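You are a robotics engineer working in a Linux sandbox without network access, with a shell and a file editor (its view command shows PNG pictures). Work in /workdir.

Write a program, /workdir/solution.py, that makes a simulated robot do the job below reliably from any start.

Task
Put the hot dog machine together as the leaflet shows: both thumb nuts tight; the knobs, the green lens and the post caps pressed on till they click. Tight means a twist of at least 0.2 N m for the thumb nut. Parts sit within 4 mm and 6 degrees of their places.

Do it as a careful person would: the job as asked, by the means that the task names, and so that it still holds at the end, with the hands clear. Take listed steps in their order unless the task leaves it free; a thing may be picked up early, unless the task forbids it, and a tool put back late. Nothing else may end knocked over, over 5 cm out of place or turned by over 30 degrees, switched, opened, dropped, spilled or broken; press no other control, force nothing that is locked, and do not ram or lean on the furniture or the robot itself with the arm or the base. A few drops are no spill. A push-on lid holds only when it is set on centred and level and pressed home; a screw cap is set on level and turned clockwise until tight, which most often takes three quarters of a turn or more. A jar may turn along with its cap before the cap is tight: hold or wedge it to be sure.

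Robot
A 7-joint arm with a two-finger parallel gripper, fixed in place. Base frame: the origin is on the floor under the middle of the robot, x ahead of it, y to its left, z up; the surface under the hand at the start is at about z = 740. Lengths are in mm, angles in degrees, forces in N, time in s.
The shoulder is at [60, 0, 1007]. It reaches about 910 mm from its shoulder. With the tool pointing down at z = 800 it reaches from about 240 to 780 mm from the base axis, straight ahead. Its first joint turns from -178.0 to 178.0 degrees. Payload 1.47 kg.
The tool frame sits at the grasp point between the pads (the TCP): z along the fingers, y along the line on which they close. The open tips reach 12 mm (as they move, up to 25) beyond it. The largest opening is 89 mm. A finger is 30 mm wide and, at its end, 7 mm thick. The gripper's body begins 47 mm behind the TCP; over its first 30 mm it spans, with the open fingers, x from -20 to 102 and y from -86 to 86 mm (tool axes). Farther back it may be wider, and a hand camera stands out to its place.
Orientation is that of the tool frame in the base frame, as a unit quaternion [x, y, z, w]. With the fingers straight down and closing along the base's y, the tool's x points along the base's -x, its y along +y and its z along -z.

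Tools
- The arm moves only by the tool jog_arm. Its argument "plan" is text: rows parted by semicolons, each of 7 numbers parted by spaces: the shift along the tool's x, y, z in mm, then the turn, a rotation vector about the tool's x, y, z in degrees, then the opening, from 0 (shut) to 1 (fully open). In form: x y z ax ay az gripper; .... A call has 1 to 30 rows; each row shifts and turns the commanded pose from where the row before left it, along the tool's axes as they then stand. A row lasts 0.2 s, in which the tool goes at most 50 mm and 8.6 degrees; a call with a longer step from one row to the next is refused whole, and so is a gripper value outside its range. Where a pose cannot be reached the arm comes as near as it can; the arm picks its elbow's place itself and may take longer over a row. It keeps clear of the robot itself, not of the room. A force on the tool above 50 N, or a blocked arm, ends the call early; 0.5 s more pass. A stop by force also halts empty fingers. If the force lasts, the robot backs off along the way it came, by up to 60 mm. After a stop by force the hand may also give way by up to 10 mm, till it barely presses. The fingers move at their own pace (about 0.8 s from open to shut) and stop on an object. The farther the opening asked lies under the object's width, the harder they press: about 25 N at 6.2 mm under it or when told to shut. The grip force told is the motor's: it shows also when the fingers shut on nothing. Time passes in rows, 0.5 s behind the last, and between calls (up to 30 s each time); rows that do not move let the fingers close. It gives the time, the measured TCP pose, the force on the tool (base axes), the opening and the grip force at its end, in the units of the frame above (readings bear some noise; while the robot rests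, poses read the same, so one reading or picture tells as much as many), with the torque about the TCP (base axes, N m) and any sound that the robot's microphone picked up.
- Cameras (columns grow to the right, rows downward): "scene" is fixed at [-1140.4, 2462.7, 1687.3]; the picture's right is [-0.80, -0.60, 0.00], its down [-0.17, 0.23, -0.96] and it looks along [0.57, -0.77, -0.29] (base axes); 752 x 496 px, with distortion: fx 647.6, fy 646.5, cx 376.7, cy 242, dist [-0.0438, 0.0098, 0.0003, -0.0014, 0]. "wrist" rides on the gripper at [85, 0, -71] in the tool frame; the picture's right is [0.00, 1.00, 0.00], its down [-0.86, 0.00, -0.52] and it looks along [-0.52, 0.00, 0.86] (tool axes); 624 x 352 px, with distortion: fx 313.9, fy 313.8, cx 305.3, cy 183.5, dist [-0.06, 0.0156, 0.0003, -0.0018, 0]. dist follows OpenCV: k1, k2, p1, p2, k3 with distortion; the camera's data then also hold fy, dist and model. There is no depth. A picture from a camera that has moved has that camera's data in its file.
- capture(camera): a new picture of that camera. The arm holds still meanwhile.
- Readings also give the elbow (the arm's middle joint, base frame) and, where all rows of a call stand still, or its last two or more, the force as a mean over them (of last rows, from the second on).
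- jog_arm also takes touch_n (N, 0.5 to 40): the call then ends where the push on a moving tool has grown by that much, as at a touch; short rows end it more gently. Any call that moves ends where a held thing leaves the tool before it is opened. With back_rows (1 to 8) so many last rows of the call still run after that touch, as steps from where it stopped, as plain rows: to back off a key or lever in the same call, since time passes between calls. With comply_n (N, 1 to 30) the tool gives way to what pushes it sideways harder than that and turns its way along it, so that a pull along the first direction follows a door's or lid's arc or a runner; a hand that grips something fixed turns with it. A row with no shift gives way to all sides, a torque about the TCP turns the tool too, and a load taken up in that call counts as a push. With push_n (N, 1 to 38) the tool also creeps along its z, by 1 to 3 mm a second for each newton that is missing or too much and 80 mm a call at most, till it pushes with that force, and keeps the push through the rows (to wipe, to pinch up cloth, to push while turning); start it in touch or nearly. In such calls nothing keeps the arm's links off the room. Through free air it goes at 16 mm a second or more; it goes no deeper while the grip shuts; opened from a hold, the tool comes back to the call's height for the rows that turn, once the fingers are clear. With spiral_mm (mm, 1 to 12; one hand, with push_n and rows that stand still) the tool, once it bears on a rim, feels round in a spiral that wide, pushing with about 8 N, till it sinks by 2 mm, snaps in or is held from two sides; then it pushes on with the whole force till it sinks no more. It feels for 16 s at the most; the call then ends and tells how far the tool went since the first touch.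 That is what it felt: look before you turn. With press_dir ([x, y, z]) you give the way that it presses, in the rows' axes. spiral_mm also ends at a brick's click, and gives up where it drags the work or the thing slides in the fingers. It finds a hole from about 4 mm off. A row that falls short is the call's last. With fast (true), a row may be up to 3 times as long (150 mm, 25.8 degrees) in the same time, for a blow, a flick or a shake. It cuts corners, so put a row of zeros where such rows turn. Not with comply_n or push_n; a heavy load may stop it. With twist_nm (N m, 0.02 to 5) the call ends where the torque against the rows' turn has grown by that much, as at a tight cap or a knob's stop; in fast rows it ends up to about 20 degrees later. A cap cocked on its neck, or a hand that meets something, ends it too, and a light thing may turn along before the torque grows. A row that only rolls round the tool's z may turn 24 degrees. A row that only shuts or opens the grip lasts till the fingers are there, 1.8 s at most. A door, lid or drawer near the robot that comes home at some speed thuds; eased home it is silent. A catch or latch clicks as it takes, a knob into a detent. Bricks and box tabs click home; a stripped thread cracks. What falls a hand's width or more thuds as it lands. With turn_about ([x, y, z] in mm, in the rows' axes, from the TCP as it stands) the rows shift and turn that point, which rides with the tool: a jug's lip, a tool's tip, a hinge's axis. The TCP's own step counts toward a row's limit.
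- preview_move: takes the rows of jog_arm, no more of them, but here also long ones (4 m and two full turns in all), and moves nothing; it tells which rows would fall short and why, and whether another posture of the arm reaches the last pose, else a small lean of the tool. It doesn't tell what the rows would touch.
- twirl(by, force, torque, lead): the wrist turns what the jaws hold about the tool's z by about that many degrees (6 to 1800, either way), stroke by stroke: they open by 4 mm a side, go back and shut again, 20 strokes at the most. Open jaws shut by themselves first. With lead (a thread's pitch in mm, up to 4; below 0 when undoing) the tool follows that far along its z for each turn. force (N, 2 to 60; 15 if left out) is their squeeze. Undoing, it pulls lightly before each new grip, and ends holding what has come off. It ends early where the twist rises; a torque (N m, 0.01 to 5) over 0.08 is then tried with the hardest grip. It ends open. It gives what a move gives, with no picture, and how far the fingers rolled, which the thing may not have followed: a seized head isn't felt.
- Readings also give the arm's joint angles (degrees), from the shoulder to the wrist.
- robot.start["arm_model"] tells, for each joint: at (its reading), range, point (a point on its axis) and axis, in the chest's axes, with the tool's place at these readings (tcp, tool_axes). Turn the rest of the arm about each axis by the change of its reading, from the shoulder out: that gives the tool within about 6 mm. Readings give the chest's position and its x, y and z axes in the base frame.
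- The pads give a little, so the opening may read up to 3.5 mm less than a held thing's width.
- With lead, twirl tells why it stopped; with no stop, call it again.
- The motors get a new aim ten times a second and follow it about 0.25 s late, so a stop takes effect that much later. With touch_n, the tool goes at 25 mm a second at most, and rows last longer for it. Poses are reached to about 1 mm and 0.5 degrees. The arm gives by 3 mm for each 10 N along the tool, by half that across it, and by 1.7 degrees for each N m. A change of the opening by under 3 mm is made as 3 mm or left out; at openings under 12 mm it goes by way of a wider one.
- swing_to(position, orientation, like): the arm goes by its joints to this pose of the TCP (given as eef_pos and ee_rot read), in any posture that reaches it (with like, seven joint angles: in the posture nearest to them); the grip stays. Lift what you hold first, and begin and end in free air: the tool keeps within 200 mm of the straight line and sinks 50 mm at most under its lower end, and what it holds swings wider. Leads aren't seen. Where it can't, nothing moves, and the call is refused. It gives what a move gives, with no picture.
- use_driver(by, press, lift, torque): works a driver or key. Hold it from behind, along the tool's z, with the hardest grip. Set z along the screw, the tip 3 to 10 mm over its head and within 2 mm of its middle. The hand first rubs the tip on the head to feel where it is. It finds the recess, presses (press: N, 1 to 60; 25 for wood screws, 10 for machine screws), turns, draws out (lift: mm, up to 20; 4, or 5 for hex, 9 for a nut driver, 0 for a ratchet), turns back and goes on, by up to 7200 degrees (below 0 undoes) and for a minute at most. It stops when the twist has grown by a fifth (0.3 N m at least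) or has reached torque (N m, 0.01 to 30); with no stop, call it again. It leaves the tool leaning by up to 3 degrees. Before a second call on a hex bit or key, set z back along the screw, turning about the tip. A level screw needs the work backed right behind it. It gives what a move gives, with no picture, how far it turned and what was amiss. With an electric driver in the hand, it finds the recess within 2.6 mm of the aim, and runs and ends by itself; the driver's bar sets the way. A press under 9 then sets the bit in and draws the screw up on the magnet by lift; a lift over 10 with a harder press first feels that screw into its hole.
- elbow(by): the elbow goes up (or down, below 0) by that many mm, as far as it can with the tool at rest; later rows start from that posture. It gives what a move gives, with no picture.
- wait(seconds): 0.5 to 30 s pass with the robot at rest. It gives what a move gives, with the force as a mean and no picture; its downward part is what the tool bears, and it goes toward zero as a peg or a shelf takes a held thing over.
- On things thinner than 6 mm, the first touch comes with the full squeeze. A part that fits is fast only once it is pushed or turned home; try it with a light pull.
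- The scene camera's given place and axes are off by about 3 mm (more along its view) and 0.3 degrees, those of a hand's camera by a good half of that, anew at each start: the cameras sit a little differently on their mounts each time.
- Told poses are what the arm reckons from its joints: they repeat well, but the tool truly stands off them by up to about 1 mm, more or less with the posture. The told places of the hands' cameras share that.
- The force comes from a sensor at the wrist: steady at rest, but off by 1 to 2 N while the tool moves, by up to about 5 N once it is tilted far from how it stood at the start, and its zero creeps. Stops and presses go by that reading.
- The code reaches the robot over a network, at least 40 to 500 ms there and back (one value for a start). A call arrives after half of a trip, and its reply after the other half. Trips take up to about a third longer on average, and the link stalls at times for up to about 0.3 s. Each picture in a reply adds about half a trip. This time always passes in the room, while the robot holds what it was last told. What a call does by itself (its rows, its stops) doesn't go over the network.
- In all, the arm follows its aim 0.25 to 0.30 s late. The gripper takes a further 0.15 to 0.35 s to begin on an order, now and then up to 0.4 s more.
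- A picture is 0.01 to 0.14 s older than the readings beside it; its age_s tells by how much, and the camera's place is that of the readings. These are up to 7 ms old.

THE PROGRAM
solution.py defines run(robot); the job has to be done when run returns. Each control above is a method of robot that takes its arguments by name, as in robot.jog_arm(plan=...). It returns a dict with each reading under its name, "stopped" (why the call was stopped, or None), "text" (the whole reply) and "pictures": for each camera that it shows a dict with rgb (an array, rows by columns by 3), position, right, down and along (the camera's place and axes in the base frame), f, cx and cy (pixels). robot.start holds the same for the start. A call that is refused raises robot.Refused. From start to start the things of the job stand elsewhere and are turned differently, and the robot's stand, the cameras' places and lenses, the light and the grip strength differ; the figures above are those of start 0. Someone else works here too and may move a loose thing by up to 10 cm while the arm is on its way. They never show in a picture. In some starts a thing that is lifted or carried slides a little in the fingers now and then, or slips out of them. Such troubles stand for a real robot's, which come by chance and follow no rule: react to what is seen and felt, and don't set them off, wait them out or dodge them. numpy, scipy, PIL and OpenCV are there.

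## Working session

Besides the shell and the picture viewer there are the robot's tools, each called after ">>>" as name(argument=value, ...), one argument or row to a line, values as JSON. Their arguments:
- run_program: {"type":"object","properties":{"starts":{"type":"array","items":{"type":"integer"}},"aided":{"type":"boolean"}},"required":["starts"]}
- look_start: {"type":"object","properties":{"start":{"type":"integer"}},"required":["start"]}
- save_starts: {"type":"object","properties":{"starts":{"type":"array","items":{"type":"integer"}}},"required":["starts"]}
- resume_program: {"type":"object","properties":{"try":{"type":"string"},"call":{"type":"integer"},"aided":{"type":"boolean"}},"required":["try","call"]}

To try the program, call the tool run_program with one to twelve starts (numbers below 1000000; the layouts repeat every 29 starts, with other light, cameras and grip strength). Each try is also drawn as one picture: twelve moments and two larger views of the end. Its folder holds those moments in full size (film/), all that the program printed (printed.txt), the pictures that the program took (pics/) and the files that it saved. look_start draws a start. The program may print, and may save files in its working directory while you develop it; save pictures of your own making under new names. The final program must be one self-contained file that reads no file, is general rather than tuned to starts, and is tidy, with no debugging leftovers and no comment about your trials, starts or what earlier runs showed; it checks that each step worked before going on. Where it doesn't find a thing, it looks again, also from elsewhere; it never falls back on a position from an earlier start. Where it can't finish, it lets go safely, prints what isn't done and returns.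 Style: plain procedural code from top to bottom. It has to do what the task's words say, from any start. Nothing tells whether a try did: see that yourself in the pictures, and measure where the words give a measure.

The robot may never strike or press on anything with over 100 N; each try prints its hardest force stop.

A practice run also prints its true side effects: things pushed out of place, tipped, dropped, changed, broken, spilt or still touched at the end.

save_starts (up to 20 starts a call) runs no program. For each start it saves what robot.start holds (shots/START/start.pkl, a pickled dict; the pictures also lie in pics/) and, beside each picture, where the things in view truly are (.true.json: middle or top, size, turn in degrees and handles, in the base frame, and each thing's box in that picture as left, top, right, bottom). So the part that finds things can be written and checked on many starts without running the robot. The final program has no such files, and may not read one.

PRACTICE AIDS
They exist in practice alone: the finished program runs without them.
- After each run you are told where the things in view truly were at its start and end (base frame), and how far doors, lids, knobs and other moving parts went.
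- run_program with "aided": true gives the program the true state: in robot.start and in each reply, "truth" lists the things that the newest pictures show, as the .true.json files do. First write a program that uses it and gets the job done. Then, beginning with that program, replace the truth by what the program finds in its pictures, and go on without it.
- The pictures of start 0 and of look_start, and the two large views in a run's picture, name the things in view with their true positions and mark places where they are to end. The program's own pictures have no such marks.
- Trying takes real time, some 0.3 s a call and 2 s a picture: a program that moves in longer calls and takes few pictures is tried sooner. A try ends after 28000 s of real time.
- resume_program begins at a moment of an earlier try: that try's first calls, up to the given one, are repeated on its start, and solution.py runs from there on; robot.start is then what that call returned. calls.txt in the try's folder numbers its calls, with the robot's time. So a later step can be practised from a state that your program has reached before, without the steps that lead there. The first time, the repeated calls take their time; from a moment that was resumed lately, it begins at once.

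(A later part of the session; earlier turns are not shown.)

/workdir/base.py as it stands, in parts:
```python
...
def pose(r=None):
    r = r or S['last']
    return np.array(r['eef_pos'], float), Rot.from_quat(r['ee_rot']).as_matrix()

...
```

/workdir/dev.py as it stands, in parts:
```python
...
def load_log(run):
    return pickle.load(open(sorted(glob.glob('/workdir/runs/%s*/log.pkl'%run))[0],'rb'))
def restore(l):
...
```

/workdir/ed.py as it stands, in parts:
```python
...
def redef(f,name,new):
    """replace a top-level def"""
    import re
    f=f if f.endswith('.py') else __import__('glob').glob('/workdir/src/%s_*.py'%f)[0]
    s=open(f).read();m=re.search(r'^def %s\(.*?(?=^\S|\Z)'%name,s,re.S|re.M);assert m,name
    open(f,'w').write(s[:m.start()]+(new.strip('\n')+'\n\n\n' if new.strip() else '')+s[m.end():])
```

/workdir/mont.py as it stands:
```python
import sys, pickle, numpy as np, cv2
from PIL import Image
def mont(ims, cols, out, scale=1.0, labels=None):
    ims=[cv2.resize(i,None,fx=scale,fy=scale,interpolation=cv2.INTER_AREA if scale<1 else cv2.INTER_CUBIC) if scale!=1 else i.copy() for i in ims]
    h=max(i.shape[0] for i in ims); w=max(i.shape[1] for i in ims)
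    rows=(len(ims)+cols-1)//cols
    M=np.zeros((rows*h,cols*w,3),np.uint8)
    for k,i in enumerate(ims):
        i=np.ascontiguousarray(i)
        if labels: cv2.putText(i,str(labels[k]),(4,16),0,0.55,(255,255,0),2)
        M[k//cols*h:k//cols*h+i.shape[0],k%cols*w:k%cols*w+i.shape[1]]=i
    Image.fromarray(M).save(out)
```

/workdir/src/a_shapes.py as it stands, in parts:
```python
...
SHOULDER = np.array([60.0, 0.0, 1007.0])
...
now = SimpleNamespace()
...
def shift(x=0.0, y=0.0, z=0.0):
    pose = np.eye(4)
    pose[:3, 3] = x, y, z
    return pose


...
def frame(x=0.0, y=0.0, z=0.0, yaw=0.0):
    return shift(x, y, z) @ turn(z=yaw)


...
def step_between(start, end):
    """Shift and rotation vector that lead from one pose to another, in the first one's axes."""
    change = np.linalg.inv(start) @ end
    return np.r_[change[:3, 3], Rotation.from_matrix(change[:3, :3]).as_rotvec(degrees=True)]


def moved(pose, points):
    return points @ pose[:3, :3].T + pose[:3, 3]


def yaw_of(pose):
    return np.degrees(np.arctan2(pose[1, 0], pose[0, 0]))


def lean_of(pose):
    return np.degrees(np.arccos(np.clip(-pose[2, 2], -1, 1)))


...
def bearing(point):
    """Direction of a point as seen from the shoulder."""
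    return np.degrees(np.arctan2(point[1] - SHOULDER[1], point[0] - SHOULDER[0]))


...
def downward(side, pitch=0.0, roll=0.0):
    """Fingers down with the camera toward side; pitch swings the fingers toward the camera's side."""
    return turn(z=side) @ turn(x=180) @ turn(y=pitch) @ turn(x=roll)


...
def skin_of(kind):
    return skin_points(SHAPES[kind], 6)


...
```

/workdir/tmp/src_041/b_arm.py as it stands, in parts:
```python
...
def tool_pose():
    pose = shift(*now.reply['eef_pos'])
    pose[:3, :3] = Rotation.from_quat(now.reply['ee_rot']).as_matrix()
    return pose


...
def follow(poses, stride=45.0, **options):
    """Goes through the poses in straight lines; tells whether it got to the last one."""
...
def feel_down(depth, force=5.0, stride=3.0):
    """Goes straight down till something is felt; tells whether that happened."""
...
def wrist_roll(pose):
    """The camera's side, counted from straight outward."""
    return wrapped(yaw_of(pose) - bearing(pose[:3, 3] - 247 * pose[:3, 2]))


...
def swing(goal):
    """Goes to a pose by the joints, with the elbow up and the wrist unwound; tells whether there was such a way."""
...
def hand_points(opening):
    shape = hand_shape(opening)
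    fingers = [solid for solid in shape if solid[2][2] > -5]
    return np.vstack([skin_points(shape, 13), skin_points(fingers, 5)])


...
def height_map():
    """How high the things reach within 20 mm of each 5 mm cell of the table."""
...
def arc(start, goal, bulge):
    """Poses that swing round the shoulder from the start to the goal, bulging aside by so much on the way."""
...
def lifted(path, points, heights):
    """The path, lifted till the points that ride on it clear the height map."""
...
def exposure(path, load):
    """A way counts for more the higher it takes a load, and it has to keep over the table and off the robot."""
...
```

```bash
cd /workdir; cat src/e_plan.py; cat dev.py | head -60; cat build.sh
```

```text
# ---------------------------------------------------------------- grips

# Where a part is gripped: its width there, the middle of the grip in the part's frame, and how the hand is turned in that frame.
ACROSS, BACK_ACROSS, LENGTHWISE, BY_FACES = (0, 0, 0), (0, 0, 180), (0, 0, 90), (90, 0, 0)
SITES = {
    'tray': [(12, (0, 0, 16), ACROSS)],
    'strip': [(12, (x, 0, 21), ACROSS) for x in (24, -24)],
    'roller': [(24, (x, 0, 0), ACROSS) for x in (0, 25, -25)],
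    'cover': [(42, (0, 7, 18), way) for way in (ACROSS, BACK_ACROSS)],
    'nut': [(25.4, (0, 0, 9.2), ACROSS)],
    'lens': [(16, (0, 0, 5.4), ACROSS)],
    'knob': [(33.6, (0, 0, 7.2), ACROSS)],
    'post': [(18, (0, 0, 130), way) for way in (ACROSS, BACK_ACROSS)],
    'pane': [(4, (0, 0, 92), ACROSS)],
    'cap': [(25, (0, 0, 7.2), ACROSS)],
}
# More sites, which only serve to bring a part into the open or to set it upright.
SPARE_SITES = {
    'strip': [(12, (x, 0, 19), ACROSS) for x in (56, -56)] + [(24.4, (x, 0, 22), LENGTHWISE) for x in (18, -18, 54, -54)]
             + [(28, (x, 0, 14), BY_FACES) for x in (18, -18, 54, -54)],
    'roller': [(24, (x, 0, 0), ACROSS) for x in (50, -50)],
    'cover': [(42, (x, 7, 18), way) for x in (55, -55) for way in (ACROSS, BACK_ACROSS)]
             + [(23, (x, -2.7, 11.5), BY_FACES) for x in (0, 55, -55)] + [(22.5, (x, -2.7, 9), ACROSS) for x in (0, 55, -55)],
    'post': [(18, (0, 0, z), ACROSS) for z in (70, 50, 36, 130)],
    'nut': [(14.4, (0, 0, 7.2), BY_FACES)],
    'lens': [(14, (0, 0, 7), BY_FACES)],
    'knob': [(20, (0, 0, 10), BY_FACES)],
    'cap': [(16.2, (0, 0, 8.1), BY_FACES)],
}
FALLEN_POST_SITES = [(18, (0, 0, z), ACROSS) for z in (90, 110)]
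# How high above its seat a part first meets the machine or the holder, and how high it stands once it has found its way in.
ENTRY = {'tray': 26, 'strip': 10, 'roller': 12, 'cover': 36, 'nut': 13, 'lens': 9, 'knob': 12, 'post': 22, 'pane': 124, 'cap': 11, 'holder': 22}
ENTERED = {'cover': 4.5, 'nut': 6, 'knob': 4, 'lens': 4, 'cap': 2.5}
PAD = np.stack(np.meshgrid(np.arange(-12.5, 13), [1], np.arange(-30, -2)), -1).reshape(-1, 3)


def same_turns(part):
    """The turns that leave a part as it was; which way the groove of a lying post faces is not known."""
    step = 15 if part.kind in ROUND else {'cover': 360, 'post': 360 if part.square else 90}.get(part.kind, 180)
    return [turn(z=angle) @ turn(x=roll) for angle in range(0, 360, step) for roll in ((0, -10, 10, -20, 20) if part.kind == 'roller' else (0,))]


@lru_cache(None)
def grips_at(kind, site, pitch):
    """The grips on a site at one pitch: their cost, the tool's pose in the part's frame, and the gaps that leave the part free."""
    (width, spot, way), grips = site, []
    pads = [PAD * [1, s * (width / 2 - 0.35), 1] + [0, 0, tip_depth(width)] for s in (-1, 1)]
    for bite, aside in product((8, 6.7, 5.4, 3.6, 2, 0.5), (0, 9, -9)):
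        hand = shift(*spot) @ turn(*way) @ downward(0, pitch) @ shift(aside, 0, bite - tip_depth(width))
        area = min((distance_to(SHAPES[kind], moved(hand, pad)) < 0).sum() for pad in pads)
        gaps = [gap for gap in (8, 5, 3.5, 2.2) if area > 9 and distance_to(SHAPES[kind], moved(hand, hand_points(width + 2 * gap))).min() > 0.5]
        if gaps:
            grips.append((70 / area ** 0.5 + 0.7 * (8 - bite) + abs(aside) / 4 + abs(spot[0]) / 5, hand, gaps))
    return grips


def obscured(tool, part):
    """Whether another thing stands between the camera and what is between the fingers."""
    ends = np.array([(tool @ CAMERA)[:3, 3], (tool @ shift(z=20))[:3, 3]])
    for thing in now.things:
        local = moved(np.linalg.inv(thing.pose), ends)
        near = (local.max(0) > bounds(thing.kind)[0]).all() and (local.min(0) < bounds(thing.kind)[1]).all()
        if near and thing is not part and thing.kind not in ('rack', 'holder') and hidden(SHAPES[thing.kind], local[1:], local[0])[0]:
            return True
    return False


def best_pose(poses, part, width, gaps, floor, load=np.zeros((0, 3))):
    """Of the poses, the handiest for the hand opened round the part: its cost, the pose and the opening."""
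    ranked = [((wrist_roll(pose) / 130) ** 2 + lean_of(pose) / 4 + 5 * obscured(pose, part) + now.chance.uniform(0, now.daring), pose)
              for pose in poses if lean_of(pose) < 62 and in_reach(pose, 4) and over_table(pose, width) > floor]
    best = None
    for (cost, pose), gap in product(sorted(ranked, key=lambda option: option[0]), gaps):
        cost += 10 / (gap + 0.5) - 10 / (max(gaps) + 0.5)
        if not best or cost + 1 < best[0]:
            room = clearance(pose, np.vstack([hand_points(width + 2 * gap), load]), [part])
            cost += (9 + 4 * now.daring) / (1 + max(room, 0))
            if room > 0.3 and (not best or cost < best[0]):
                best = cost, pose, width + 2 * gap
    return best


def best_put(part, hand, width, targets, on_table):
    """The handiest of the targets for a part in this grip: its cost and the part's pose."""
    rise = shift(z=ENTERED.get(part.kind, 0) + 1.5)
    load = moved(np.linalg.inv(hand), skin_of(part.kind) if on_table else np.zeros((0, 3)))
    put = best_pose([rise @ target @ hand for target in targets], part, width, (1.5,), -3, load)
    return put and (put[0], np.linalg.inv(rise) @ put[1] @ np.linalg.inv(hand))


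def plan_grip(part, targets, on_table):
    """The handiest grip that suits both the part where it lies and one of the targets."""
    picks, options, best = [part.pose @ same for same in same_turns(part)], [], None
    sites = (FALLEN_POST_SITES if part.kind == 'post' and not part.square else SITES[part.kind]) + SPARE_SITES.get(part.kind, []) * on_table
    dislikes = now.chance.uniform(0, 2 * now.daring, len(sites))
    for (site, dislike), pitch in product(zip(sites, dislikes), np.arange(-180, 180, 7.5)):
        hand = turn(*site[2]) @ downward(0, pitch)
        leans = [min(lean_of(pose @ hand) for pose in poses) for poses in (picks, targets)]
        if leans[0] < 54 and leans[1] < (61 if on_table or tilt_of(part.pose) > 45 else 31):
            options += [(cost + dislike + sum(leans) / 4, cost + dislike, site[0], hand, gaps) for cost, hand, gaps in grips_at(part.kind, site, pitch)]
    for least, cost, width, hand, gaps in sorted(options, key=lambda option: option[0]):
        if best and least + 5 > best.cost:
            break
        pick = best_pose([pose @ hand for pose in picks], part, width, gaps, 1.2)
        put = pick and best_put(part, hand, width, targets, on_table)
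        if put and (not best or cost + pick[0] + put[0] < best.cost):
            best = SimpleNamespace(cost=cost + pick[0] + put[0], part=part, width=width, opening=pick[2], hand=hand,
                                   pick=np.linalg.inv(part.pose) @ pick[1], place=put[1])
    return best


def plan_fitting(part, place):
    """A plan that takes a part to its place; a post had better not be carried across the machine."""
    plan = plan_grip(part, [place @ same for same in same_turns(part)], False)
    if plan and part.kind == 'post':
        plan.cost += apart(part.pose, place) / 20
    return plan


def table_spots(kind, tilts):
    """Poses for a part on the patch of table that the tray has left free."""
    centre = shift(*-np.mean(bounds(kind), 0))
    return [resting(kind, now.free_patch @ frame(x, 0, 0, angle) @ (turn(x=tilt) if kind in ('strip', 'cover') else turn(y=tilt)) @ centre)
            for x, angle, tilt in product((0, -50, 50), range(0, 360, 30), tilts)]


def tilts_for(part):
    """The tilts to set a part down with, the best first: it falls upright from the small ones, and the others are a step toward that."""
    if part.kind == 'post' or (part.kind in ROUND and tilt_of(part.pose) > 115):
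        return [(90, -90), (100, -100), (180,)][:2 + (part.kind != 'post')]
    more = {'strip': [(12, -12), (90, -90)], 'cover': [(37,), (90,), (121,), (-45,), (180,)], 'roller': [], 'tray': []}
    return [(0,)] + more.get(part.kind, [(12, -12), (24, -24), (90, -90)])


def plan_setting_down(part):
    """A plan that brings the part into the open, and nearer to upright."""
    return next(filter(None, (plan_grip(part, table_spots(part.kind, tilts), True) for tilts in tilts_for(part))), None)


def places():
    """Where the parts belong in the machine's frame, in the order of the leaflet."""
    return ([('tray', frame(z=50))]
            + [('strip', frame(s * 135.3, 0, 75, 90)) for s in (-1, 1)]
            + [('roller', frame(0, y, 95)) for y in range(-72, 73, 36)]
            + [('cover', frame(s * 150.6, 0, 85, s * 90)) for s in (-1, 1)]
            + [('nut', frame(s * 150.6, 0, 108)) for s in (-1, 1)]
            + [('lens', frame(0, -138, 54))]
            + [('knob', frame(s * 60, -138, 57)) for s in (-1, 1)]
            + [('post', frame(s * 148, -113, 55, 90 + s * 90)) for s in (-1, 1)]
            + [('pane', frame(0, -113, 81))]
            + [('cap', frame(s * 148, -113, 196.4)) for s in (-1, 1)])


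"""offline helpers: loads the sources into this namespace"""
import glob,pickle,json,os,sys,time
for _f in sorted(glob.glob('/workdir/src/[a-y]_*.py')): exec(compile(open(_f).read(),_f,'exec'))
from mont import mont
np.set_printoptions(precision=2,suppress=True,linewidth=200)
def reset():
    now.mount=np.eye(4);now.things=[];now.held=None;now.daring=0;now.chance=np.random.default_rng(0)
def tpose(st):
    p=shift(*st['eef_pos']);p[:3,:3]=Rotation.from_quat(st['ee_rot']).as_matrix();return p
KIND={'hot dog machine':'machine','grease tray':'tray','steel roller':'roller','bearing strip':'strip','bearing cover':'cover','guard post':'post','guard pane':'pane','thumb nut':'nut','heat knob':'knob','lamp lens':'lens','post cap':'cap','guard rest':'holder'}
def from_truth(t):
    k=KIND.get(t['name'])
    if not k: return None
    x,y,z=t['centre'];a=t['yaw']
    p={'machine':frame(x,y,740,a)@shift(y=32.5),'strip':frame(x,y,740,a+90),'roller':frame(x,y,z,a),'cover':frame(x,y,740,a+90)@shift(y=-7),'post':frame(x,y,748,a),'pane':frame(x,y,748,a)}.get(k,frame(x,y,740,a))
    return SimpleNamespace(kind=k,pose=p,done=False,raw=t)
def survey_logs():
    for f in sorted(glob.glob('/workdir/runs/009_start*/log.pkl')+glob.glob('/workdir/runs/010_start*/log.pkl')):
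        L=pickle.load(open(f,'rb'))['log'];th=[]
        for l in L:
            for t in l['truth'] or []:
                o=from_truth(t)
                if o and not any(p.kind==o.kind and apart(p.pose,o.pose)<8 for p in th): th.append(o)
        vs=[]
        for l in L:
            v=make_view(l['pic'],l['state']['eef_pos'],l['state']['opening']);v.tag=l['tag'];v.q=l['state']['joint angles'];v.rgb=l['pic']['rgb'];vs.append(v)
        yield f.split('/')[-2],vs,th
def overlay(view,things,scale=2,crop=None):
    im=cv2.resize(np.clip(view.image,0,255).astype(np.uint8),None,fx=scale,fy=scale,interpolation=cv2.INTER_CUBIC)
    for t in things:
        P,A=edge_points(SHAPES[t.kind],moved(np.linalg.inv(t.pose),eye_of(view)));P=moved(t.pose,P);s=in_sight(view,P,t)
        for a in project(view,P[s]): cv2.circle(im,tuple(np.round(((a+.5)*scale-.5)*16).astype(int)),9,(0,255,255),-1,cv2.LINE_AA,4)
    return im
reset()
def load_log(run):
    return pickle.load(open(sorted(glob.glob('/workdir/runs/%s*/log.pkl'%run))[0],'rb'))
def restore(l):
    pic=dict(l['pic']);pic['rgb']=cv2.imdecode(pic['rgb'],1)[...,::-1]
    now.mount=l['mount'];v=make_view(pic,l['tool'][:3,3],l['opening']);now.held=None;now.things=[];now.table_colour=l['colour'];v.tag=l['tag'];v.truth=l['truth']
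    for k,p,h,d in l['things']:
        t=SimpleNamespace(kind=k,pose=p,done=d,square=True,examined=False);now.things.append(t)
        if k=='machine': now.machine=t
        if h: now.held=t;now.grasp=np.linalg.inv(v.tool)@p
    if hasattr(now,'machine'):
        p=now.machine.pose;now.ahead=bearing(p[:3,3])+(yaw_of(p)-bearing(p[:3,3]))%180-90
        if len(now.things)>1: now.outline=cv2.convexHull(np.vstack([moved(t.pose,skin_of(t.kind))[:,:2] for t in now.things[1:]]).astype(np.float32))
    return v
def show(run,idx,cols=2,scale=1.5,out='/workdir/tmp/a.png',raw=False):
    L=load_log(run);ims=[];lab=[]
    for i,l in enumerate(L):
        if (i in idx) or any(isinstance(k,str) and k in l['tag'] for k in idx):
            v=restore(l);ims.append(overlay(v,[] if raw else [t for t in now.things if t.kind!='stand'],scale));lab.append('%d %s'%(i,l['tag']))
    mont(ims,cols,out,1,lab)
def layout_truth(s):
    th=[]
    for f in glob.glob('/workdir/shots/%d/pics/*.true.json'%(s%29)):
        d=json.load(open(f));d=d['things'] if isinstance(d,dict) and 'things' in d else d
        for t in d:
            o=from_truth(t)
            if o and not any(p.kind==o.kind and apart(p.pose,o.pose)<8 for p in th): th.append(o)
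#!/bin/bash
cd /workdir; if [ "$1" = final ]; then cat src/[a-y]_*.py > solution.py; else cat src/[a-y]_*.py zlog.py $1 > solution.py; fi; python3 -m py_compile solution.py && wc -l solution.py
```

```bash
cd /workdir; export OMP_NUM_THREADS=1; grep -n "" runs/044_start225/notes.txt | sed -n '/== cap/,$p' | head -34 | cut -c1-200; cat > tmp/j225.py <<'E'
from dev import *
L=load_log('044_start225')
for i,l in list(enumerate(L))[-9:]:
    print(i,l['call'],l['tag'],np.round(l['joints']),l['tool'][:3,3].round(),'yaw %.0f lean %.0f'%(yaw_of(l['tool']),lean_of(l['tool'])))
E
python3 -c "exec(open('tmp/j225.py').read())"; sed -n 565,580p runs/044_start225/calls.txt | cut -c1-600
```

```text
174:536 1637 == cap at [ 344. -517.  740.] cost 13.4 open 41 roll 1 -0 lean 0 0 fit_part
175:542 1654   fit refit cap v63 [-1.2  0.5  0.   0.   0.   0. ] q0.93
176:546 1660   fit refit cap v64 [ 0.3  0.7  0.   0.   0.  -0. ] q0.85
177:548 1664   held 24.8 F [-0.2, 0.0, -0.4]
178:552 1686    feel_down True [ 0.2  0.3  2.  -0.  -0.1  0.2]
179:557 1696    feel_down True excess 1.6
180:558 1696    . jog_arm {'push_n': 30}   {'heard': 'snap'} F [-2.3, -1.9, 30.4] M [-0.21, 0.12, -0.01] open 0.0
181:558 1698    push_down None excess 0.2
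182:562 1708   straighten go_to [263. 194. 997.] [-94.  49. 148. 148. -25.  78.  25.] -> [35. -2.  9. 93.  0. 90. -0.]
183:566 1719   fit view_post post v65 [-0.1  0.1  0.   0.   0.  -0. ] q0.73
184:566 1719 == cap at [ 432. -446.  740.] cost 13.4 open 41 roll 5 -4 lean 0 0 fit_part
185:569 1729   fit refit cap v66 [-0.3  0.3  0.   0.   0.  -0. ] q0.93
186:573 1736   fit refit cap v67 [ 0.1 -0.   0.   0.   0.  -0. ] q0.80
187:575 1740   held 24.8 F [-0.3, 0.2, -0.4]
188:577 1747    . jog_arm {'touch_n': 5} stopped in row 10: the arm was blocked (arm near the robot's body); the commanded pose is   {} F [-0.4, 0.0, -0.1] M [-0.01, -0.07, -0.02] open 24.8
189:577 1750    feel_down True [ 0.2  0.2 10.6  0.1 -0.2 -0.1]
190:578 1750    . jog_arm {'push_n': 10, 'spiral_mm': 3} stopped in row 1: the arm was blocked (arm near the robot's body); the commanded pose is n  {} F [-0.3, 0.0, -0.1] M [-0.01, -0.06, -0.02] open
191:578 1751    push_down None [ 0.2  0.1 10.6  0.  -0.1 -0.1]
192:579 1751    . jog_arm {} stopped in row 1: the arm was blocked (arm near the robot's body); the commanded pose is n  {} F [-0.3, 0.2, -0.1] M [-0.05, -0.06, -0.02] open 24.8
193:579 1752 !! MISHAP the arm was stopped on its way tool [ 254. -102.  973.] open 24.8
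194:581 1753    . jog_arm {} stopped in row 1: the arm was blocked (arm near the robot's body); the commanded pose is n  {} F [-0.5, -0.1, 0.0] M [0.0, -0.08, -0.02] open 24.8
195:582 1754    . jog_arm {} stopped in row 1: the arm was blocked (arm near the robot's body); the commanded pose is n  {} F [-0.3, 0.0, -0.1] M [-0.01, -0.06, -0.02] open 24.8
196:582 1756 !! MISHAP the arm was stopped on its way tool [ 254. -102.  973.] open 24.8
197:584 1757    . jog_arm {} stopped in row 1: the arm was blocked (arm near the robot's body); the commanded pose is n  {} F [-0.4, 0.2, -0.1] M [-0.04, -0.07, -0.02] open 24.8
198:585 1758    . jog_arm {} stopped in row 1: the arm was blocked (arm near the robot's body); the commanded pose is n  {} F [-0.4, 0.0, -0.4] M [-0.01, -0.07, -0.03] open 24.8
199:585 1759 !! MISHAP the arm was stopped on its way tool [ 254. -102.  973.] open 24.8
200:587 1760    . jog_arm {} stopped in row 1: the arm was blocked (forearm on the robot's body); the commanded pose is  {} F [-0.4, 0.1, -0.3] M [-0.02, -0.07, -0.03] open 24.8
201:588 1762    . jog_arm {} stopped in row 1: the arm was blocked (forearm on the robot's body); the commanded pose is  {} F [-0.2, 0.0, -0.1] M [-0.01, -0.04, -0.03] open 24.8
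202:588 1763 !! MISHAP the arm was stopped on its way tool [ 254. -102.  973.] open 24.8
203:590 1764    . jog_arm {} stopped in row 1: the arm was blocked (forearm on the robot's body); the commanded pose is  {} F [-0.5, 0.2, -0.2] M [-0.04, -0.08, -0.03] open 24.8
204:591 1765    . jog_arm {} stopped in row 1: the arm was blocked (forearm on the robot's body); the commanded pose is  {} F [-0.6, 0.1, -0.1] M [-0.03, -0.09, -0.03] open 24.8
205:591 1766 !! MISHAP the arm was stopped on its way tool [ 254. -103.  974.] open 24.8
206:593 1768    . jog_arm {} stopped in row 1: the arm was blocked (forearm on the robot's body); the commanded pose is  {} F [-0.5, 0.1, -0.1] M [-0.03, -0.09, -0.03] open 24.8
207:594 1769    . jog_arm {} stopped in row 1: the arm was blocked (forearm on the robot's body); the commanded pose is  {} F [-0.3, 0.0, -0.3] M [-0.01, -0.05, -0.03] open 24.8
59 492 look_from/look_above pane [ 74. -44. -23. 144. -16.  78. -28.] [ 263.  194. 1005.] yaw 88 lean 0
60 496 look_from/look_above pane [ 14.   9.   0. 105.   1.  68. -77.] [553. 127. 966.] yaw 91 lean 2
61 500 pick_up/pick_up pane [ 14.  14.   1. 118.  -0.  47. -76.] [549. 127. 855.] yaw 90 lean 0
62 536 look_from/look_above cap [ 10. -45.  26. 144.  18.  78. -19.] [ 263.  194. 1004.] yaw 44 lean 0
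63 542 look_from/look_above cap [-86.  36.  30.  96. -22.  54.  12.] [ 344. -517.  827.] yaw -60 lean 0
64 546 pick_up/pick_up cap [-84.  41.  27.  98. -24.  47.  14.] [ 343. -517.  766.] yaw -60 lean 0
65 566 look_from/look_above cap [  8. -60. -23. 151. -20.  87.  29.] [ 255. -102. 1005.] yaw -32 lean 0
66 569 look_from/look_above cap [-80.  36.  36.  99. -25.  54.  11.] [ 432. -446.  827.] yaw -45 lean 0
67 573 pick_up/pick_up cap [-77.  41.  32. 100. -29.  47.  13.] [ 432. -446.  766.] yaw -45 lean 0
565 1718.9 s jog_arm
566 1719.3 s capture
567 1726.2 s jog_arm
568 1729.0 s swing_to
569 1729.4 s capture
570 1732.0 s jog_arm
571 1733.6 s jog_arm
572 1736.0 s jog_arm
573 1736.4 s capture
574 1738.7 s jog_arm
575 1740.2 s jog_arm
576 1746.9 s jog_arm
577 1749.8 s jog_arm
578 1750.9 s jog_arm
579 1752.0 s jog_arm
580 1753.4 s jog_arm
```

```bash
cd /workdir; export OMP_NUM_THREADS=1; cat > tmp/j225.py <<'E'
from dev import *
L=load_log('044_start225')
v=restore(L[67])
T0=[(t.kind,t.pose[:3,3].round()) for t in now.things if not t.done]
print(T0)
cap=[t for t in now.things if t.kind=='cap' and not t.done][0]
now.held=cap;now.aim=shift(z=16)@v.tool;now.grasp=np.linalg.inv(v.tool)@cap.pose
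now.outline=None
v0=restore(L[12]);outl=now.outline;first=list(now.things)
print([(t.kind,t.pose[:3,3].round().tolist()) for t in first])
v=restore(L[67]);now.outline=outl
cap=[t for t in now.things if t.kind=='cap' and not t.done][0]
now.held=cap;now.aim=shift(z=16)@v.tool;now.grasp=np.linalg.inv(v.tool)@cap.pose
goal=shift(254,-102,990)@downward(bearing(np.array([254,-102,0]))-4)
pts,h=hand_points(25),height_map();load=moved(now.grasp,skin_of('cap'))
for b in (0,70,-70,140,-140,210,-210):
    p=lifted(arc(now.aim,goal,b),np.vstack([pts,load]),h)
    print(b,round(exposure(p,load)),[q[:3,3].round().astype(int).tolist() for q in p[::4]])
E
python3 -c "exec(open('tmp/j225.py').read())"
```

```text
[('stand', array([ 60.,   0., 740.])), ('machine', array([372.,  43., 740.])), ('leaflet', array([608., 472., 740.])), ('rack', array([324., 381., 740.])), ('holder', array([544., 126., 740.])), ('cap', array([ 432., -446.,  740.]))]
[('stand', [60.0, 0.0, 740.0]), ('machine', [371.0, 43.0, 740.0]), ('leaflet', [608.0, 472.0, 740.0]), ('rack', [324.0, 381.0, 740.0]), ('holder', [544.0, 126.0, 740.0]), ('post', [546.0, -61.0, 748.0]), ('post', [542.0, 314.0, 748.0]), ('pane', [544.0, 127.0, 748.0]), ('tray', [411.0, -229.0, 740.0]), ('roller', [321.0, 334.0, 764.0]), ('roller', [320.0, 380.0, 764.0]), ('roller', [318.0, 423.0, 764.0]), ('roller', [317.0, 465.0, 764.0]), ('roller', [323.0, 290.0, 764.0]), ('strip', [328.0, 558.0, 740.0]), ('strip', [341.0, 650.0, 740.0]), ('cover', [322.0, -369.0, 740.0]), ('cover', [576.0, -506.0, 740.0]), ('nut', [510.0, -396.0, 740.0]), ('nut', [266.0, -530.0, 740.0]), ('lens', [485.0, 588.0, 740.0]), ('knob', [594.0, -186.0, 740.0]), ('knob', [704.0, -372.0, 740.0]), ('cap', [344.0, -517.0, 740.0]), ('cap', [432.0, -446.0, 740.0])]
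0 70317 [[432, -446, 798], [419, -379, 798], [400, -317, 798], [375, -258, 829], [343, -204, 901], [307, -155, 973], [265, -112, 991]]
70 75039 [[432, -446, 798], [395, -402, 798], [359, -358, 798], [326, -313, 798], [300, -265, 846], [281, -215, 918], [268, -164, 990], [257, -114, 991]]
-70 73798 [[432, -446, 798], [447, -375, 798], [453, -309, 798], [446, -251, 798], [422, -202, 853], [384, -162, 908], [332, -131, 955], [270, -107, 991]]
140 88265 [[432, -446, 798], [377, -419, 798], [325, -391, 798], [281, -359, 798], [250, -321, 798], [233, -276, 834], [230, -225, 906], [238, -171, 978], [251, -116, 991]]
-140 84804 [[432, -446, 798], [469, -371, 798], [496, -302, 798], [506, -242, 798], [498, -192, 857], [467, -155, 894], [418, -128, 908], [351, -112, 955], [274, -103, 991]]
210 374202 [[432, -446, 798], [364, -433, 798], [300, -418, 798], [245, -399, 798], [204, -373, 798], [181, -338, 798], [175, -295, 810], [185, -245, 882], [208, -189, 954], [238, -131, 991]]
-210 89843 [[432, -446, 798], [485, -370, 798], [528, -300, 798], [556, -238, 798], [565, -186, 798], [551, -146, 804], [515, -119, 876], [458, -103, 894], [385, -98, 936], [299, -99, 991]]
```

```bash
cd /workdir; cat > tmp/mast_extra.py <<'E'
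def run(robot):
    now.robot, now.reply, now.grip, now.clicked, now.chance = robot, robot.start, 25, False, np.random.default_rng(0)
    now.aim, now.held, now.target, now.daring = tool_pose(), None, None, 0
    now.things=[];out=open('mast.txt','w')
    def P(r,b,z): return frame(*SHOULDER[:2],z,b)@shift(r)@downward(0)
    def st(): return 'j%s e%s %s'%(np.round(now.reply['joint angles']).astype(int),np.round(now.reply['elbow']).astype(int),(now.reply['stopped'] or '')[:70]+(' REACH' if 'out of reach' in now.reply['text'] else ''))
    def say(*a): print(*a,file=out,flush=True)
    def elbow(by):
        t=now.reply['time_s']
        try: now.reply=robot.elbow(by=by);say('    elbow',by,st(),np.round(step_between(now.aim,tool_pose()),1),'%.1fs'%(now.reply['time_s']-t))
        except robot.Refused as e: say('    elbow refused',str(e)[:100])
    def to_start(like):
        goal=shift(432,-446,835)@downward(-45)
        follow([P(560,bearing(now.aim[:3,3]),1010)],24);follow(arc(now.aim,shift(z=100)@goal,0));follow([goal])
        try:
            now.reply=robot.swing_to(position=goal[:3,3].tolist(),orientation=Rotation.from_matrix(goal[:3,:3]).as_quat().tolist(),like=like);now.aim=goal
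        except robot.Refused as e: say('refused',str(e)[:100])
        say('  start',st())
    TW=[-80,36,36,99,-25,54,11]
    for name,like,pre,rec in (('twisted',TW,0,'up'),('twisted',TW,0,'down'),('twisted',TW,0,'out'),('elbow first',TW,200,'out'),('plain',[-50,0,0,90,0,90,-5],0,'out'),('plain40',[-50,35,0,100,0,45,-5],0,'out'),('mirror',[-20,36,-36,99,25,54,-20],0,'out')):
        say(name,rec)
        to_start(like)
        if pre: elbow(pre)
        path=arc(now.aim,P(219,-28,991),0);n=len(path)
        path=[shift(z=max(835,991-18*(n-4-i))-p[2,3] if i<n-4 else 0)@p for i,p in enumerate(path)]
        path=[shift(z=(max(835,991-18*max(n-4-i,0)))-p[2,3])@p for i,p in enumerate(path)]
        for k in range(0,n,7):
            ok=follow(path[k:k+7],24);say('    way',now.aim[:3,3].round(),st())
        feel_down(30,5,2)
        say('    down',st(),now.aim[:3,3].round())
        if now.reply['stopped']:
            if rec=='up': elbow(200)
            if rec=='down': elbow(-40)
            if rec!='out':
                follow([shift(z=20)@now.aim],10);say('    up',st())
        for k in range(5):
            ok=follow([P(400,bearing(now.aim[:3,3]),max(now.aim[2,3],990))],24);say('    out',st(),now.aim[:3,3].round())
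            if ok: break
            if k==1: elbow(-60)
        elbow(200)
E
./build.sh tmp/mast_extra.py
```

```text
1789 solution.py
```

>>> run_program(
  starts=[225],
)

```text
start 225: the program ran to its end; ended at 202 s after 79 calls; force stops 0; side effects: none; picture: runs/046_start225/film.png
truly, at the start (base frame, mm): hot dog machine middle [339.0, 44.0, 800.0], turned -92.0 degrees; grease tray middle [411.0, -229.0, 753.0], turned 2.0 degrees; steel roller middle [319.0, 466.0, 764.0], turned 2.0 degrees; steel roller middle [320.0, 424.0, 764.0], turned 2.0 degrees; steel roller middle [321.0, 380.0, 764.0], turned 2.0 degrees; steel roller middle [323.0, 334.0, 764.0], turned 2.0 degrees; steel roller middle [324.0, 290.0, 764.0], turned 2.0 degrees; bearing strip middle [330.0, 558.0, 754.0], turned -77.0 degrees; bearing cover middle [321.0, -362.0, 751.0], turned -91.0 degrees; guard post middle [544.0, 313.0, 823.0], turned 90.0 degrees; bearing strip middle [344.0, 651.0, 754.0], turned 92.0 degrees; bearing cover middle [576.0, -514.0, 751.0], turned 95.0 degrees; guard post middle [546.0, -61.0, 823.0], turned -90.0 degrees; guard pane middle [548.0, 126.0, 804.0], turned -90.0 degrees; thumb nut middle [265.0, -530.0, 747.0], turned 139.0 degrees; heat knob middle [704.0, -372.0, 750.0], turned -38.0 degrees
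truly, at the end (base frame, mm): hot dog machine middle [339.0, 44.0, 800.0], turned -92.0 degrees; grease tray middle [411.0, -229.0, 753.0], turned 2.0 degrees; steel roller middle [319.0, 466.0, 764.0], turned 2.0 degrees; steel roller middle [320.0, 424.0, 764.0], turned 2.0 degrees; steel roller middle [321.0, 380.0, 764.0], turned 2.0 degrees; steel roller middle [323.0, 334.0, 764.0], turned 2.0 degrees; steel roller middle [324.0, 290.0, 764.0], turned 2.0 degrees; bearing strip middle [330.0, 558.0, 754.0], turned -77.0 degrees; bearing cover middle [324.0, -366.0, 751.0], turned -90.0 degrees; guard post middle [544.0, 313.0, 823.0], turned 90.0 degrees; bearing strip middle [344.0, 651.0, 754.0], turned 92.0 degrees; bearing cover middle [576.0, -514.0, 751.0], turned 95.0 degrees; guard post middle [546.0, -61.0, 823.0], turned -90.0 degrees; guard pane middle [548.0, 126.0, 804.0], turned -90.0 degrees; thumb nut middle [265.0, -530.0, 747.0], turned 139.0 degrees; heat knob middle [704.0, -372.0, 750.0], turned -38.0 degrees
```

```bash
cd /workdir; cat runs/046_start225/mast.txt; cat runs/046_start225/printed.txt | tail
```

```text
twisted up
  start j[-80  35  36  98 -24  55  10] e[ 125 -195 1223] 
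    way [ 410. -348.  835.] j[-86  20  43 121 -19  45  10] e[ 105 -134 1269] 
    way [ 367. -245.  835.] j[-89  -3  50 144   3  38  -5] e[ 101  -17 1301] 
    way [ 306. -156.  955.] j[-73 -44  34 150  25  71 -24] e[  37  174 1248] 
    way [ 253. -103.  991.] j[-76 -66  31 152  28  91 -34] e[  26  250 1165] 
    down j[-75 -67  34 157  31  87 -34] e[  23  252 1161]  [ 253. -103.  961.]
    out j[-98 -32  59 126  28  73 -24] e[ 124  124 1270]  [ 413. -188.  990.]
    elbow 200 j[-77 -20  44 128  15  68 -13] e[  80   73 1295]  REACH [ 0.2  0.   0.3 -0.   0.4 -0.2] 1.6s
twisted down
  start j[-80  35  36  99 -24  54  10] e[ 126 -193 1224] 
    way [ 410. -348.  835.] j[-86  20  43 121 -19  46  10] e[ 106 -134 1269] 
    way [ 367. -245.  835.] j[-88  -3  50 144   3  38  -5] e[ 101  -17 1301] 
    way [ 306. -156.  955.] j[-73 -44  34 150  25  70 -24] e[  38  173 1248] 
    way [ 253. -103.  991.] j[-76 -66  31 152  28  91 -34] e[  25  250 1165] 
    down j[-75 -67  34 157  31  87 -35] e[  22  252 1161]  [ 253. -103.  961.]
    out j[-98 -32  60 126  28  73 -24] e[ 124  122 1271]  [ 413. -188.  990.]
    elbow 200 j[-77 -20  44 128  15  68 -13] e[  80   71 1295]  REACH [-0.1  0.4  0.7  0.1 -0.  -0.2] 1.6s
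twisted out
  start j[-80  35  36  98 -25  55  10] e[ 124 -195 1223] 
    way [ 410. -348.  835.] j[-85  20  42 121 -18  46   9] e[ 107 -131 1270] 
    way [ 367. -245.  835.] j[-87  -3  48 144   3  38  -5] e[ 100  -17 1301] 
    way [ 306. -156.  955.] j[-73 -44  34 150  25  70 -24] e[  38  173 1248] 
    way [ 253. -103.  991.] j[-76 -66  31 152  28  91 -34] e[  26  250 1166] 
    down j[-74 -67  34 157  31  86 -34] e[  20  250 1163]  [ 253. -103.  961.]
    out j[-98 -31  59 126  28  73 -23] e[ 123  121 1272]  [ 413. -188.  990.]
    elbow 200 j[-76 -20  43 128  15  68 -12] e[  80   71 1295]  REACH [-0.   0.4  0.5  0.2 -0.1  0.1] 1.5s
elbow first out
  start j[-81  35  36  99 -25  54  10] e[ 124 -195 1223] 
    elbow 200 j[-73  32  26  99 -17  53   6] e[ 141 -180 1230]  REACH [ 0.4  0.1  0.4  0.   0.1 -0.1] 1.5s
    way [ 410. -348.  835.] j[-74  17  30 122 -12  44   5] e[ 121 -117 1274] 
    way [ 367. -245.  835.] j[-73  -2  34 143   2  39  -4] e[  98  -22 1301] 
    way [ 306. -156.  955.] j[-64 -41  28 150  19  68 -18] e[  14  151 1260] 
    way [ 253. -103.  991.] j[-77 -67  32 152  29  91 -35] e[  31  252 1162] 
    down j[-76 -68  34 157  32  87 -35] e[  27  255 1157]  [ 253. -103.  961.]
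    out j[-100  -33   60  126   30   74  -26] e[ 129  130 1266]  [ 413. -188.  990.]
    elbow 200 j[-61 -17  30 128   9  67  -8] e[  64   48 1301]  REACH [-0.1 -0.2  0.6 -0.2  0.1 -0.1] 1.9s
plain out
  start j[-21  34 -34  99  23  54 -20] e[ 237 -100 1224] 
    way [ 410. -348.  835.] j[ -9  18 -37 121  16  45 -15] e[ 185  -52 1272] 
    way [ 367. -245.  835.] j[ -1  -2 -38 143  -2  39  -1] e[  89  -33 1301] 
    way [ 306. -156.  955.] j[ -4 -39 -24 150 -16  68  14] e[ -89  -10 1264] 
    way [ 253. -103.  991.] j[ -6 -57 -16 154 -14  82  16] e[-160    7 1208] 
    down j[ -5 -57 -18 159 -15  78  16] e[-160    4 1207]  [ 253. -103.  961.]
    out j[  3 -16 -28 128  -8  66   7] e[  25  -26 1301]  [ 413. -188.  990.]
    elbow 200 j[  3 -16 -28 128  -8  66   7] e[  24  -26 1301]  REACH [-0.  -0.3  0.9 -0.1  0.3 -0.2] 1.3s
plain40 out
  start j[-49  29  -1  99   1  51  -6] e[ 183 -144 1236] 
    way [ 410. -348.  835.] j[-45  15   0 122   0  43  -4] e[ 149  -89 1277] 
    way [ 367. -245.  835.] j[-41  -2   2 143   0  39  -2] e[  94  -26 1302] 
    way [ 306. -156.  955.] j[-38 -36   5 150   4  65  -4] e[ -38   84 1275] 
    way [ 253. -103.  991.] j[-20 -55  -6 154  -5  80   6] e[-139   66 1218] 
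    down j[-20 -55  -7 159  -5  76   6] e[-138   66 1219]  [ 253. -103.  961.]
    out j[-17 -14 -10 128  -3  66   2] e[  36   -2 1304]  [ 413. -188.  990.]
    elbow 200 j[-17 -14 -10 128  -3  66   2] e[  36   -2 1304]  REACH [0.2 0.5 1.  0.  0.1 0.1] 1.2s
mirror out
  start j[-21  34 -35  99  24  54 -20] e[ 237 -100 1224] 
    way [ 410. -348.  835.] j[ -9  19 -38 121  16  45 -15] e[ 187  -52 1271] 
    way [ 367. -245.  835.] j[  0  -2 -38 144  -2  38  -1] e[  88  -33 1302] 
    way [ 306. -156.  955.] j[ -4 -40 -25 150 -17  68  14] e[ -91  -11 1263] 
    way [ 253. -103.  991.] j[ -5 -57 -16 154 -14  82  16] e[-159    5 1209] 
    down j[ -5 -57 -18 159 -15  78  16] e[-160    3 1208]  [ 253. -103.  961.]
    out j[  3 -16 -28 128  -8  67   7] e[  25  -27 1301]  [ 413. -188.  990.]
    elbow 200 j[  3 -16 -28 128  -8  67   7] e[  24  -27 1301]  REACH [-0.2  0.2  0.8  0.   0.  -0.1] 1.3s
```

```bash
cd /workdir; cat > tmp/mast_extra.py <<'E'
def run(robot):
    now.robot, now.reply, now.grip, now.clicked, now.chance = robot, robot.start, 25, False, np.random.default_rng(0)
    now.aim, now.held, now.target, now.daring = tool_pose(), None, None, 0
    now.things=[];out=open('mast.txt','w')
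    def P(r,b,z): return frame(*SHOULDER[:2],z,b)@shift(r)@downward(0)
    def st(): return 'j%s e%s %s'%(np.round(now.reply['joint angles']).astype(int),np.round(now.reply['elbow']).astype(int),(now.reply['stopped'] or '')[:70]+(' REACH' if 'out of reach' in now.reply['text'] else ''))
    def say(*a): print(*a,file=out,flush=True)
    def elbow(by):
        t=now.reply['time_s']
        try: now.reply=robot.elbow(by=by);say('    elbow',by,st(),np.round(step_between(now.aim,tool_pose()),1),'%.1fs'%(now.reply['time_s']-t))
        except robot.Refused as e: say('    elbow refused',str(e)[:100])
    def to_start(like):
        goal=shift(432,-446,835)@downward(-45)
        follow([P(560,bearing(now.aim[:3,3]),1010)],24);follow(arc(now.aim,shift(z=100)@goal,0));follow([goal])
        try:
            now.reply=robot.swing_to(position=goal[:3,3].tolist(),orientation=Rotation.from_matrix(goal[:3,:3]).as_quat().tolist(),like=like);now.aim=goal
        except robot.Refused as e: say('refused',str(e)[:100])
        follow([shift(z=-33)@goal])
        say('  start',st())
    for j3,b in ((36,-28),(30,-28),(22,-28),(15,-28),(8,-28),(15,-36),(8,-40),(0,-45),(0,-52)):
        say('== j3',j3,'b',b)
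        to_start([-50-j3*.83,30+j3/7,j3,99,-j3*.7,52,-5+j3*.43])
        path=arc(now.aim,P(219,b,991),0);n=len(path)
        path=[shift(z=(max(802,991-18*max(n-3-i,0)))-p[2,3])@p for i,p in enumerate(path)]
        ok=follow(path+[path[-1]],24);say('    way',now.aim[:3,3].round(),st())
        feel_down(33,5,2)
        say('    down',st(),now.aim[:3,3].round())
        if now.reply['stopped']:
            follow([shift(z=25)@now.aim],10);say('    up',st(),now.aim[:3,3].round())
            for k in range(3):
                out_=frame(yaw=bearing(now.aim[:3,3]))[:3,0]
                ok=follow([shift(*15*out_+[0,0,15])@now.aim],5);say('    out+up',st(),now.aim[:3,3].round())
                if ok: break
        for k in range(5):
            ok=follow([P(400,bearing(now.aim[:3,3]),max(now.aim[2,3],990))],24);say('    out',st(),now.aim[:3,3].round())
            if ok: break
            if k==1: elbow(-60)
E
./build.sh tmp/mast_extra.py
```

```text
1786 solution.py
```

>>> run_program(
  starts=[225],
)

```text
start 225: the program ran to its end; ended at 236 s after 74 calls; force stops 0; side effects: none; picture: runs/047_start225/film.png
truly, at the start (base frame, mm): hot dog machine middle [339.0, 44.0, 800.0], turned -92.0 degrees; grease tray middle [411.0, -229.0, 753.0], turned 2.0 degrees; steel roller middle [319.0, 466.0, 764.0], turned 2.0 degrees; steel roller middle [320.0, 424.0, 764.0], turned 2.0 degrees; steel roller middle [321.0, 380.0, 764.0], turned 2.0 degrees; steel roller middle [323.0, 334.0, 764.0], turned 2.0 degrees; steel roller middle [324.0, 290.0, 764.0], turned 2.0 degrees; bearing strip middle [330.0, 558.0, 754.0], turned -77.0 degrees; bearing cover middle [321.0, -362.0, 751.0], turned -91.0 degrees; guard post middle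 [544.0, 313.0, 823.0], turned 90.0 degrees; bearing strip middle [344.0, 651.0, 754.0], turned 92.0 degrees; bearing cover middle [576.0, -514.0, 751.0], turned 95.0 degrees; guard post middle [546.0, -61.0, 823.0], turned -90.0 degrees; guard pane middle [548.0, 126.0, 804.0], turned -90.0 degrees; thumb nut middle [265.0, -530.0, 747.0], turned 139.0 degrees; heat knob middle [704.0, -372.0, 750.0], turned -38.0 degrees
truly, at the end (base frame, mm): hot dog machine middle [339.0, 44.0, 800.0], turned -92.0 degrees; grease tray middle [411.0, -229.0, 753.0], turned 2.0 degrees; steel roller middle [319.0, 466.0, 764.0], turned 2.0 degrees; steel roller middle [320.0, 424.0, 764.0], turned 2.0 degrees; steel roller middle [321.0, 380.0, 764.0], turned 2.0 degrees; steel roller middle [323.0, 334.0, 764.0], turned 2.0 degrees; steel roller middle [324.0, 290.0, 764.0], turned 2.0 degrees; bearing strip middle [330.0, 558.0, 754.0], turned -77.0 degrees; bearing cover middle [321.0, -362.0, 751.0], turned -90.0 degrees; guard post middle [544.0, 313.0, 823.0], turned 90.0 degrees; bearing strip middle [344.0, 651.0, 754.0], turned 92.0 degrees; bearing cover middle [576.0, -514.0, 751.0], turned 95.0 degrees; guard post middle [546.0, -61.0, 823.0], turned -90.0 degrees; guard pane middle [548.0, 126.0, 804.0], turned -90.0 degrees; heat knob middle [704.0, -372.0, 750.0], turned -38.0 degrees; post cap middle [432.0, -446.0, 748.0], turned -140.0 degrees
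```

```bash
cd /workdir; cat runs/047_start225/mast.txt; cat runs/047_start225/printed.txt | tail -3
```

```text
== j3 36 b -28
  start j[-79  38  34 100 -26  51  11] e[ 130 -204 1212] 
    way [ 253. -103.  991.] j[-77 -66  31 152  28  91 -35] e[  29  250 1165] 
    down j[-75 -67  34 157  31  87 -35] e[  25  253 1160]  [ 253. -103.  958.]
    out j[-100  -32   60  126   29   74  -24] e[ 127  124 1269]  [ 413. -188.  990.]
== j3 30 b -28
  start j[-73  36  26 100 -20  49   7] e[ 144 -192 1218] 
    way [ 253. -103.  991.] j[-19 -55  -6 154  -5  80   6] e[-140   64 1218] 
    down j[-20 -55  -7 160  -6  75   6] e[-140   64 1218]  [ 253. -103.  958.]
    out j[-16 -14 -11 128  -3  66   3] e[  36   -3 1304]  [ 413. -188.  990.]
== j3 22 b -28
  start j[-66  34  19 101 -14  48   4] e[ 157 -181 1222] 
    way [ 253. -103.  991.] j[-18 -55  -7 154  -6  80   6] e[-141   60 1218] 
    down j[-19 -55  -8 160  -6  75   6] e[-141   61 1218]  [ 253. -103.  958.]
    out j[-15 -14 -12 128  -3  66   2] e[  35   -4 1304]  [ 413. -188.  990.]
== j3 15 b -28
  start j[-61  33  12 100  -9  47   1] e[ 169 -172 1224] 
    way [ 253. -103.  991.] j[-18 -55  -7 154  -6  80   7] e[-142   61 1217] 
    down j[-19 -55  -7 160  -6  75   7] e[-141   61 1218]  [ 253. -103.  958.]
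    out j[-15 -14 -12 128  -3  66   3] e[  35   -4 1304]  [ 413. -188.  990.]
== j3 8 b -28
  start j[-55  33   6 101  -4  47  -2] e[ 179 -163 1226] 
    way [ 253. -103.  991.] j[-18 -55  -7 154  -6  80   6] e[-141   61 1218] 
    down j[-19 -55  -7 160  -6  75   6] e[-141   61 1218]  [ 253. -103.  958.]
    out j[-15 -14 -12 128  -3  66   3] e[  35   -4 1304]  [ 413. -188.  990.]
== j3 15 b -36
  start j[-61  33  12 100  -9  48   0] e[ 169 -172 1224] 
    way [ 237. -129.  991.] j[-19 -56 -12 154 -10  81  12] e[-147   59 1212] 
    down j[-20 -56 -13 160 -11  76  12] e[-147   61 1213]  [ 237. -129.  958.]
    out j[-14 -15 -20 128  -6  67   5] e[  26  -11 1303]  [ 384. -235.  990.]
== j3 8 b -40
  start j[-56  33   6 100  -4  47  -2] e[ 179 -164 1225] 
    way [ 228. -141.  991.] j[-20 -57 -14 154 -12  82  14] e[-148   62 1211] 
    down j[-21 -57 -15 159 -13  76  14] e[-148   63 1211]  [ 228. -141.  958.]
    out j[-14 -16 -24 128  -7  67   6] e[  24  -13 1302]  [ 366. -257.  990.]
== j3 0 b -45
  start j[-49  32  -1 100   1  47  -6] e[ 192 -153 1226] 
    way [ 215. -155.  991.] j[-21 -57 -17 154 -14  83  17] e[-151   63 1207] 
    down j[-19 -58 -20 159 -17  78  18] e[-155   57 1205]  [ 215. -155.  958.]
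    out j[-10 -17 -32 127  -9  67   8] e[  15  -20 1300]  [ 343. -283.  990.]
== j3 0 b -52
  start j[-49  33  -1 100   1  47  -6] e[ 191 -154 1226] 
    way [ 195. -173.  991.] j[-21 -59 -21 153 -18  84  22] e[-158   63 1199] 
    down j[-20 -60 -24 158 -21  80  23] e[-163   59 1195]  [ 195. -173.  958.]
    out j[ -7 -19 -40 127 -13  68  11] e[   0  -26 1297]  [ 306. -315.  990.]
```

```bash
cd /workdir; grep -n "swing(\|straighten(\|go_to(" src/*.py; cat > tmp/p1.py <<'E'
from ed import *
redef('b','swing','''def swing(goal, shoulder, elbow, wrist):
    """Goes to a pose by the joints, bent about as given, with the elbow up and the wrist unwound; it stays if there is no such way."""
    like = [float(angle) for angle in (bearing(goal[:3, 3]), shoulder, 0, elbow, 0, wrist, -wrist_roll(goal))]
    try:
        now.reply = now.robot.swing_to(position=goal[:3, 3].tolist(), orientation=Rotation.from_matrix(goal[:3, :3]).as_quat().tolist(), like=like)
    except now.robot.Refused:
        return
    now.aim = tool_pose() if now.reply['stopped'] else goal
''')
E
sed -n '/def look_from/,/^def /p' src/f_survey.py; cat ed.py
```

```text
src/b_arm.py:105:def swing(goal):
src/b_arm.py:220:def straighten():
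src/b_arm.py:225:    swing(pose)
src/b_arm.py:228:def go_to(goal):
src/b_arm.py:231:        straighten()
src/b_arm.py:234:        swing(goal)
src/f_survey.py:11:    go_to(drawn_in(pose))
src/f_survey.py:34:        straighten()
src/f_survey.py:39:        if not swing(pose):
src/g_steps.py:321:    go_to(shift(z=40) @ start)
src/g_steps.py:339:        straighten()
def look_from(pose, opening=FULL_OPENING):
    """A picture from the pose, or from as much higher as leaves the hand room."""
    while clearance(drawn_in(pose), hand_points(opening)) < 10:
        pose = shift(z=10) @ pose
    go_to(drawn_in(pose))
    if now.grip != opening:
        set_grip(opening)
    return take_view()


def varied(amount):
def sub(f,a,b):
    f=f if f.endswith('.py') else __import__('glob').glob('/workdir/src/%s_*.py'%f)[0]
    s=open(f).read();assert s.count(a)==1,(f,s.count(a),a);open(f,'w').write(s.replace(a,b,1))
def redef(f,name,new):
    """replace a top-level def"""
    import re
    f=f if f.endswith('.py') else __import__('glob').glob('/workdir/src/%s_*.py'%f)[0]
    s=open(f).read();m=re.search(r'^def %s\(.*?(?=^\S|\Z)'%name,s,re.S|re.M);assert m,name
    open(f,'w').write(s[:m.start()]+(new.strip('\n')+'\n\n\n' if new.strip() else '')+s[m.end():])
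```

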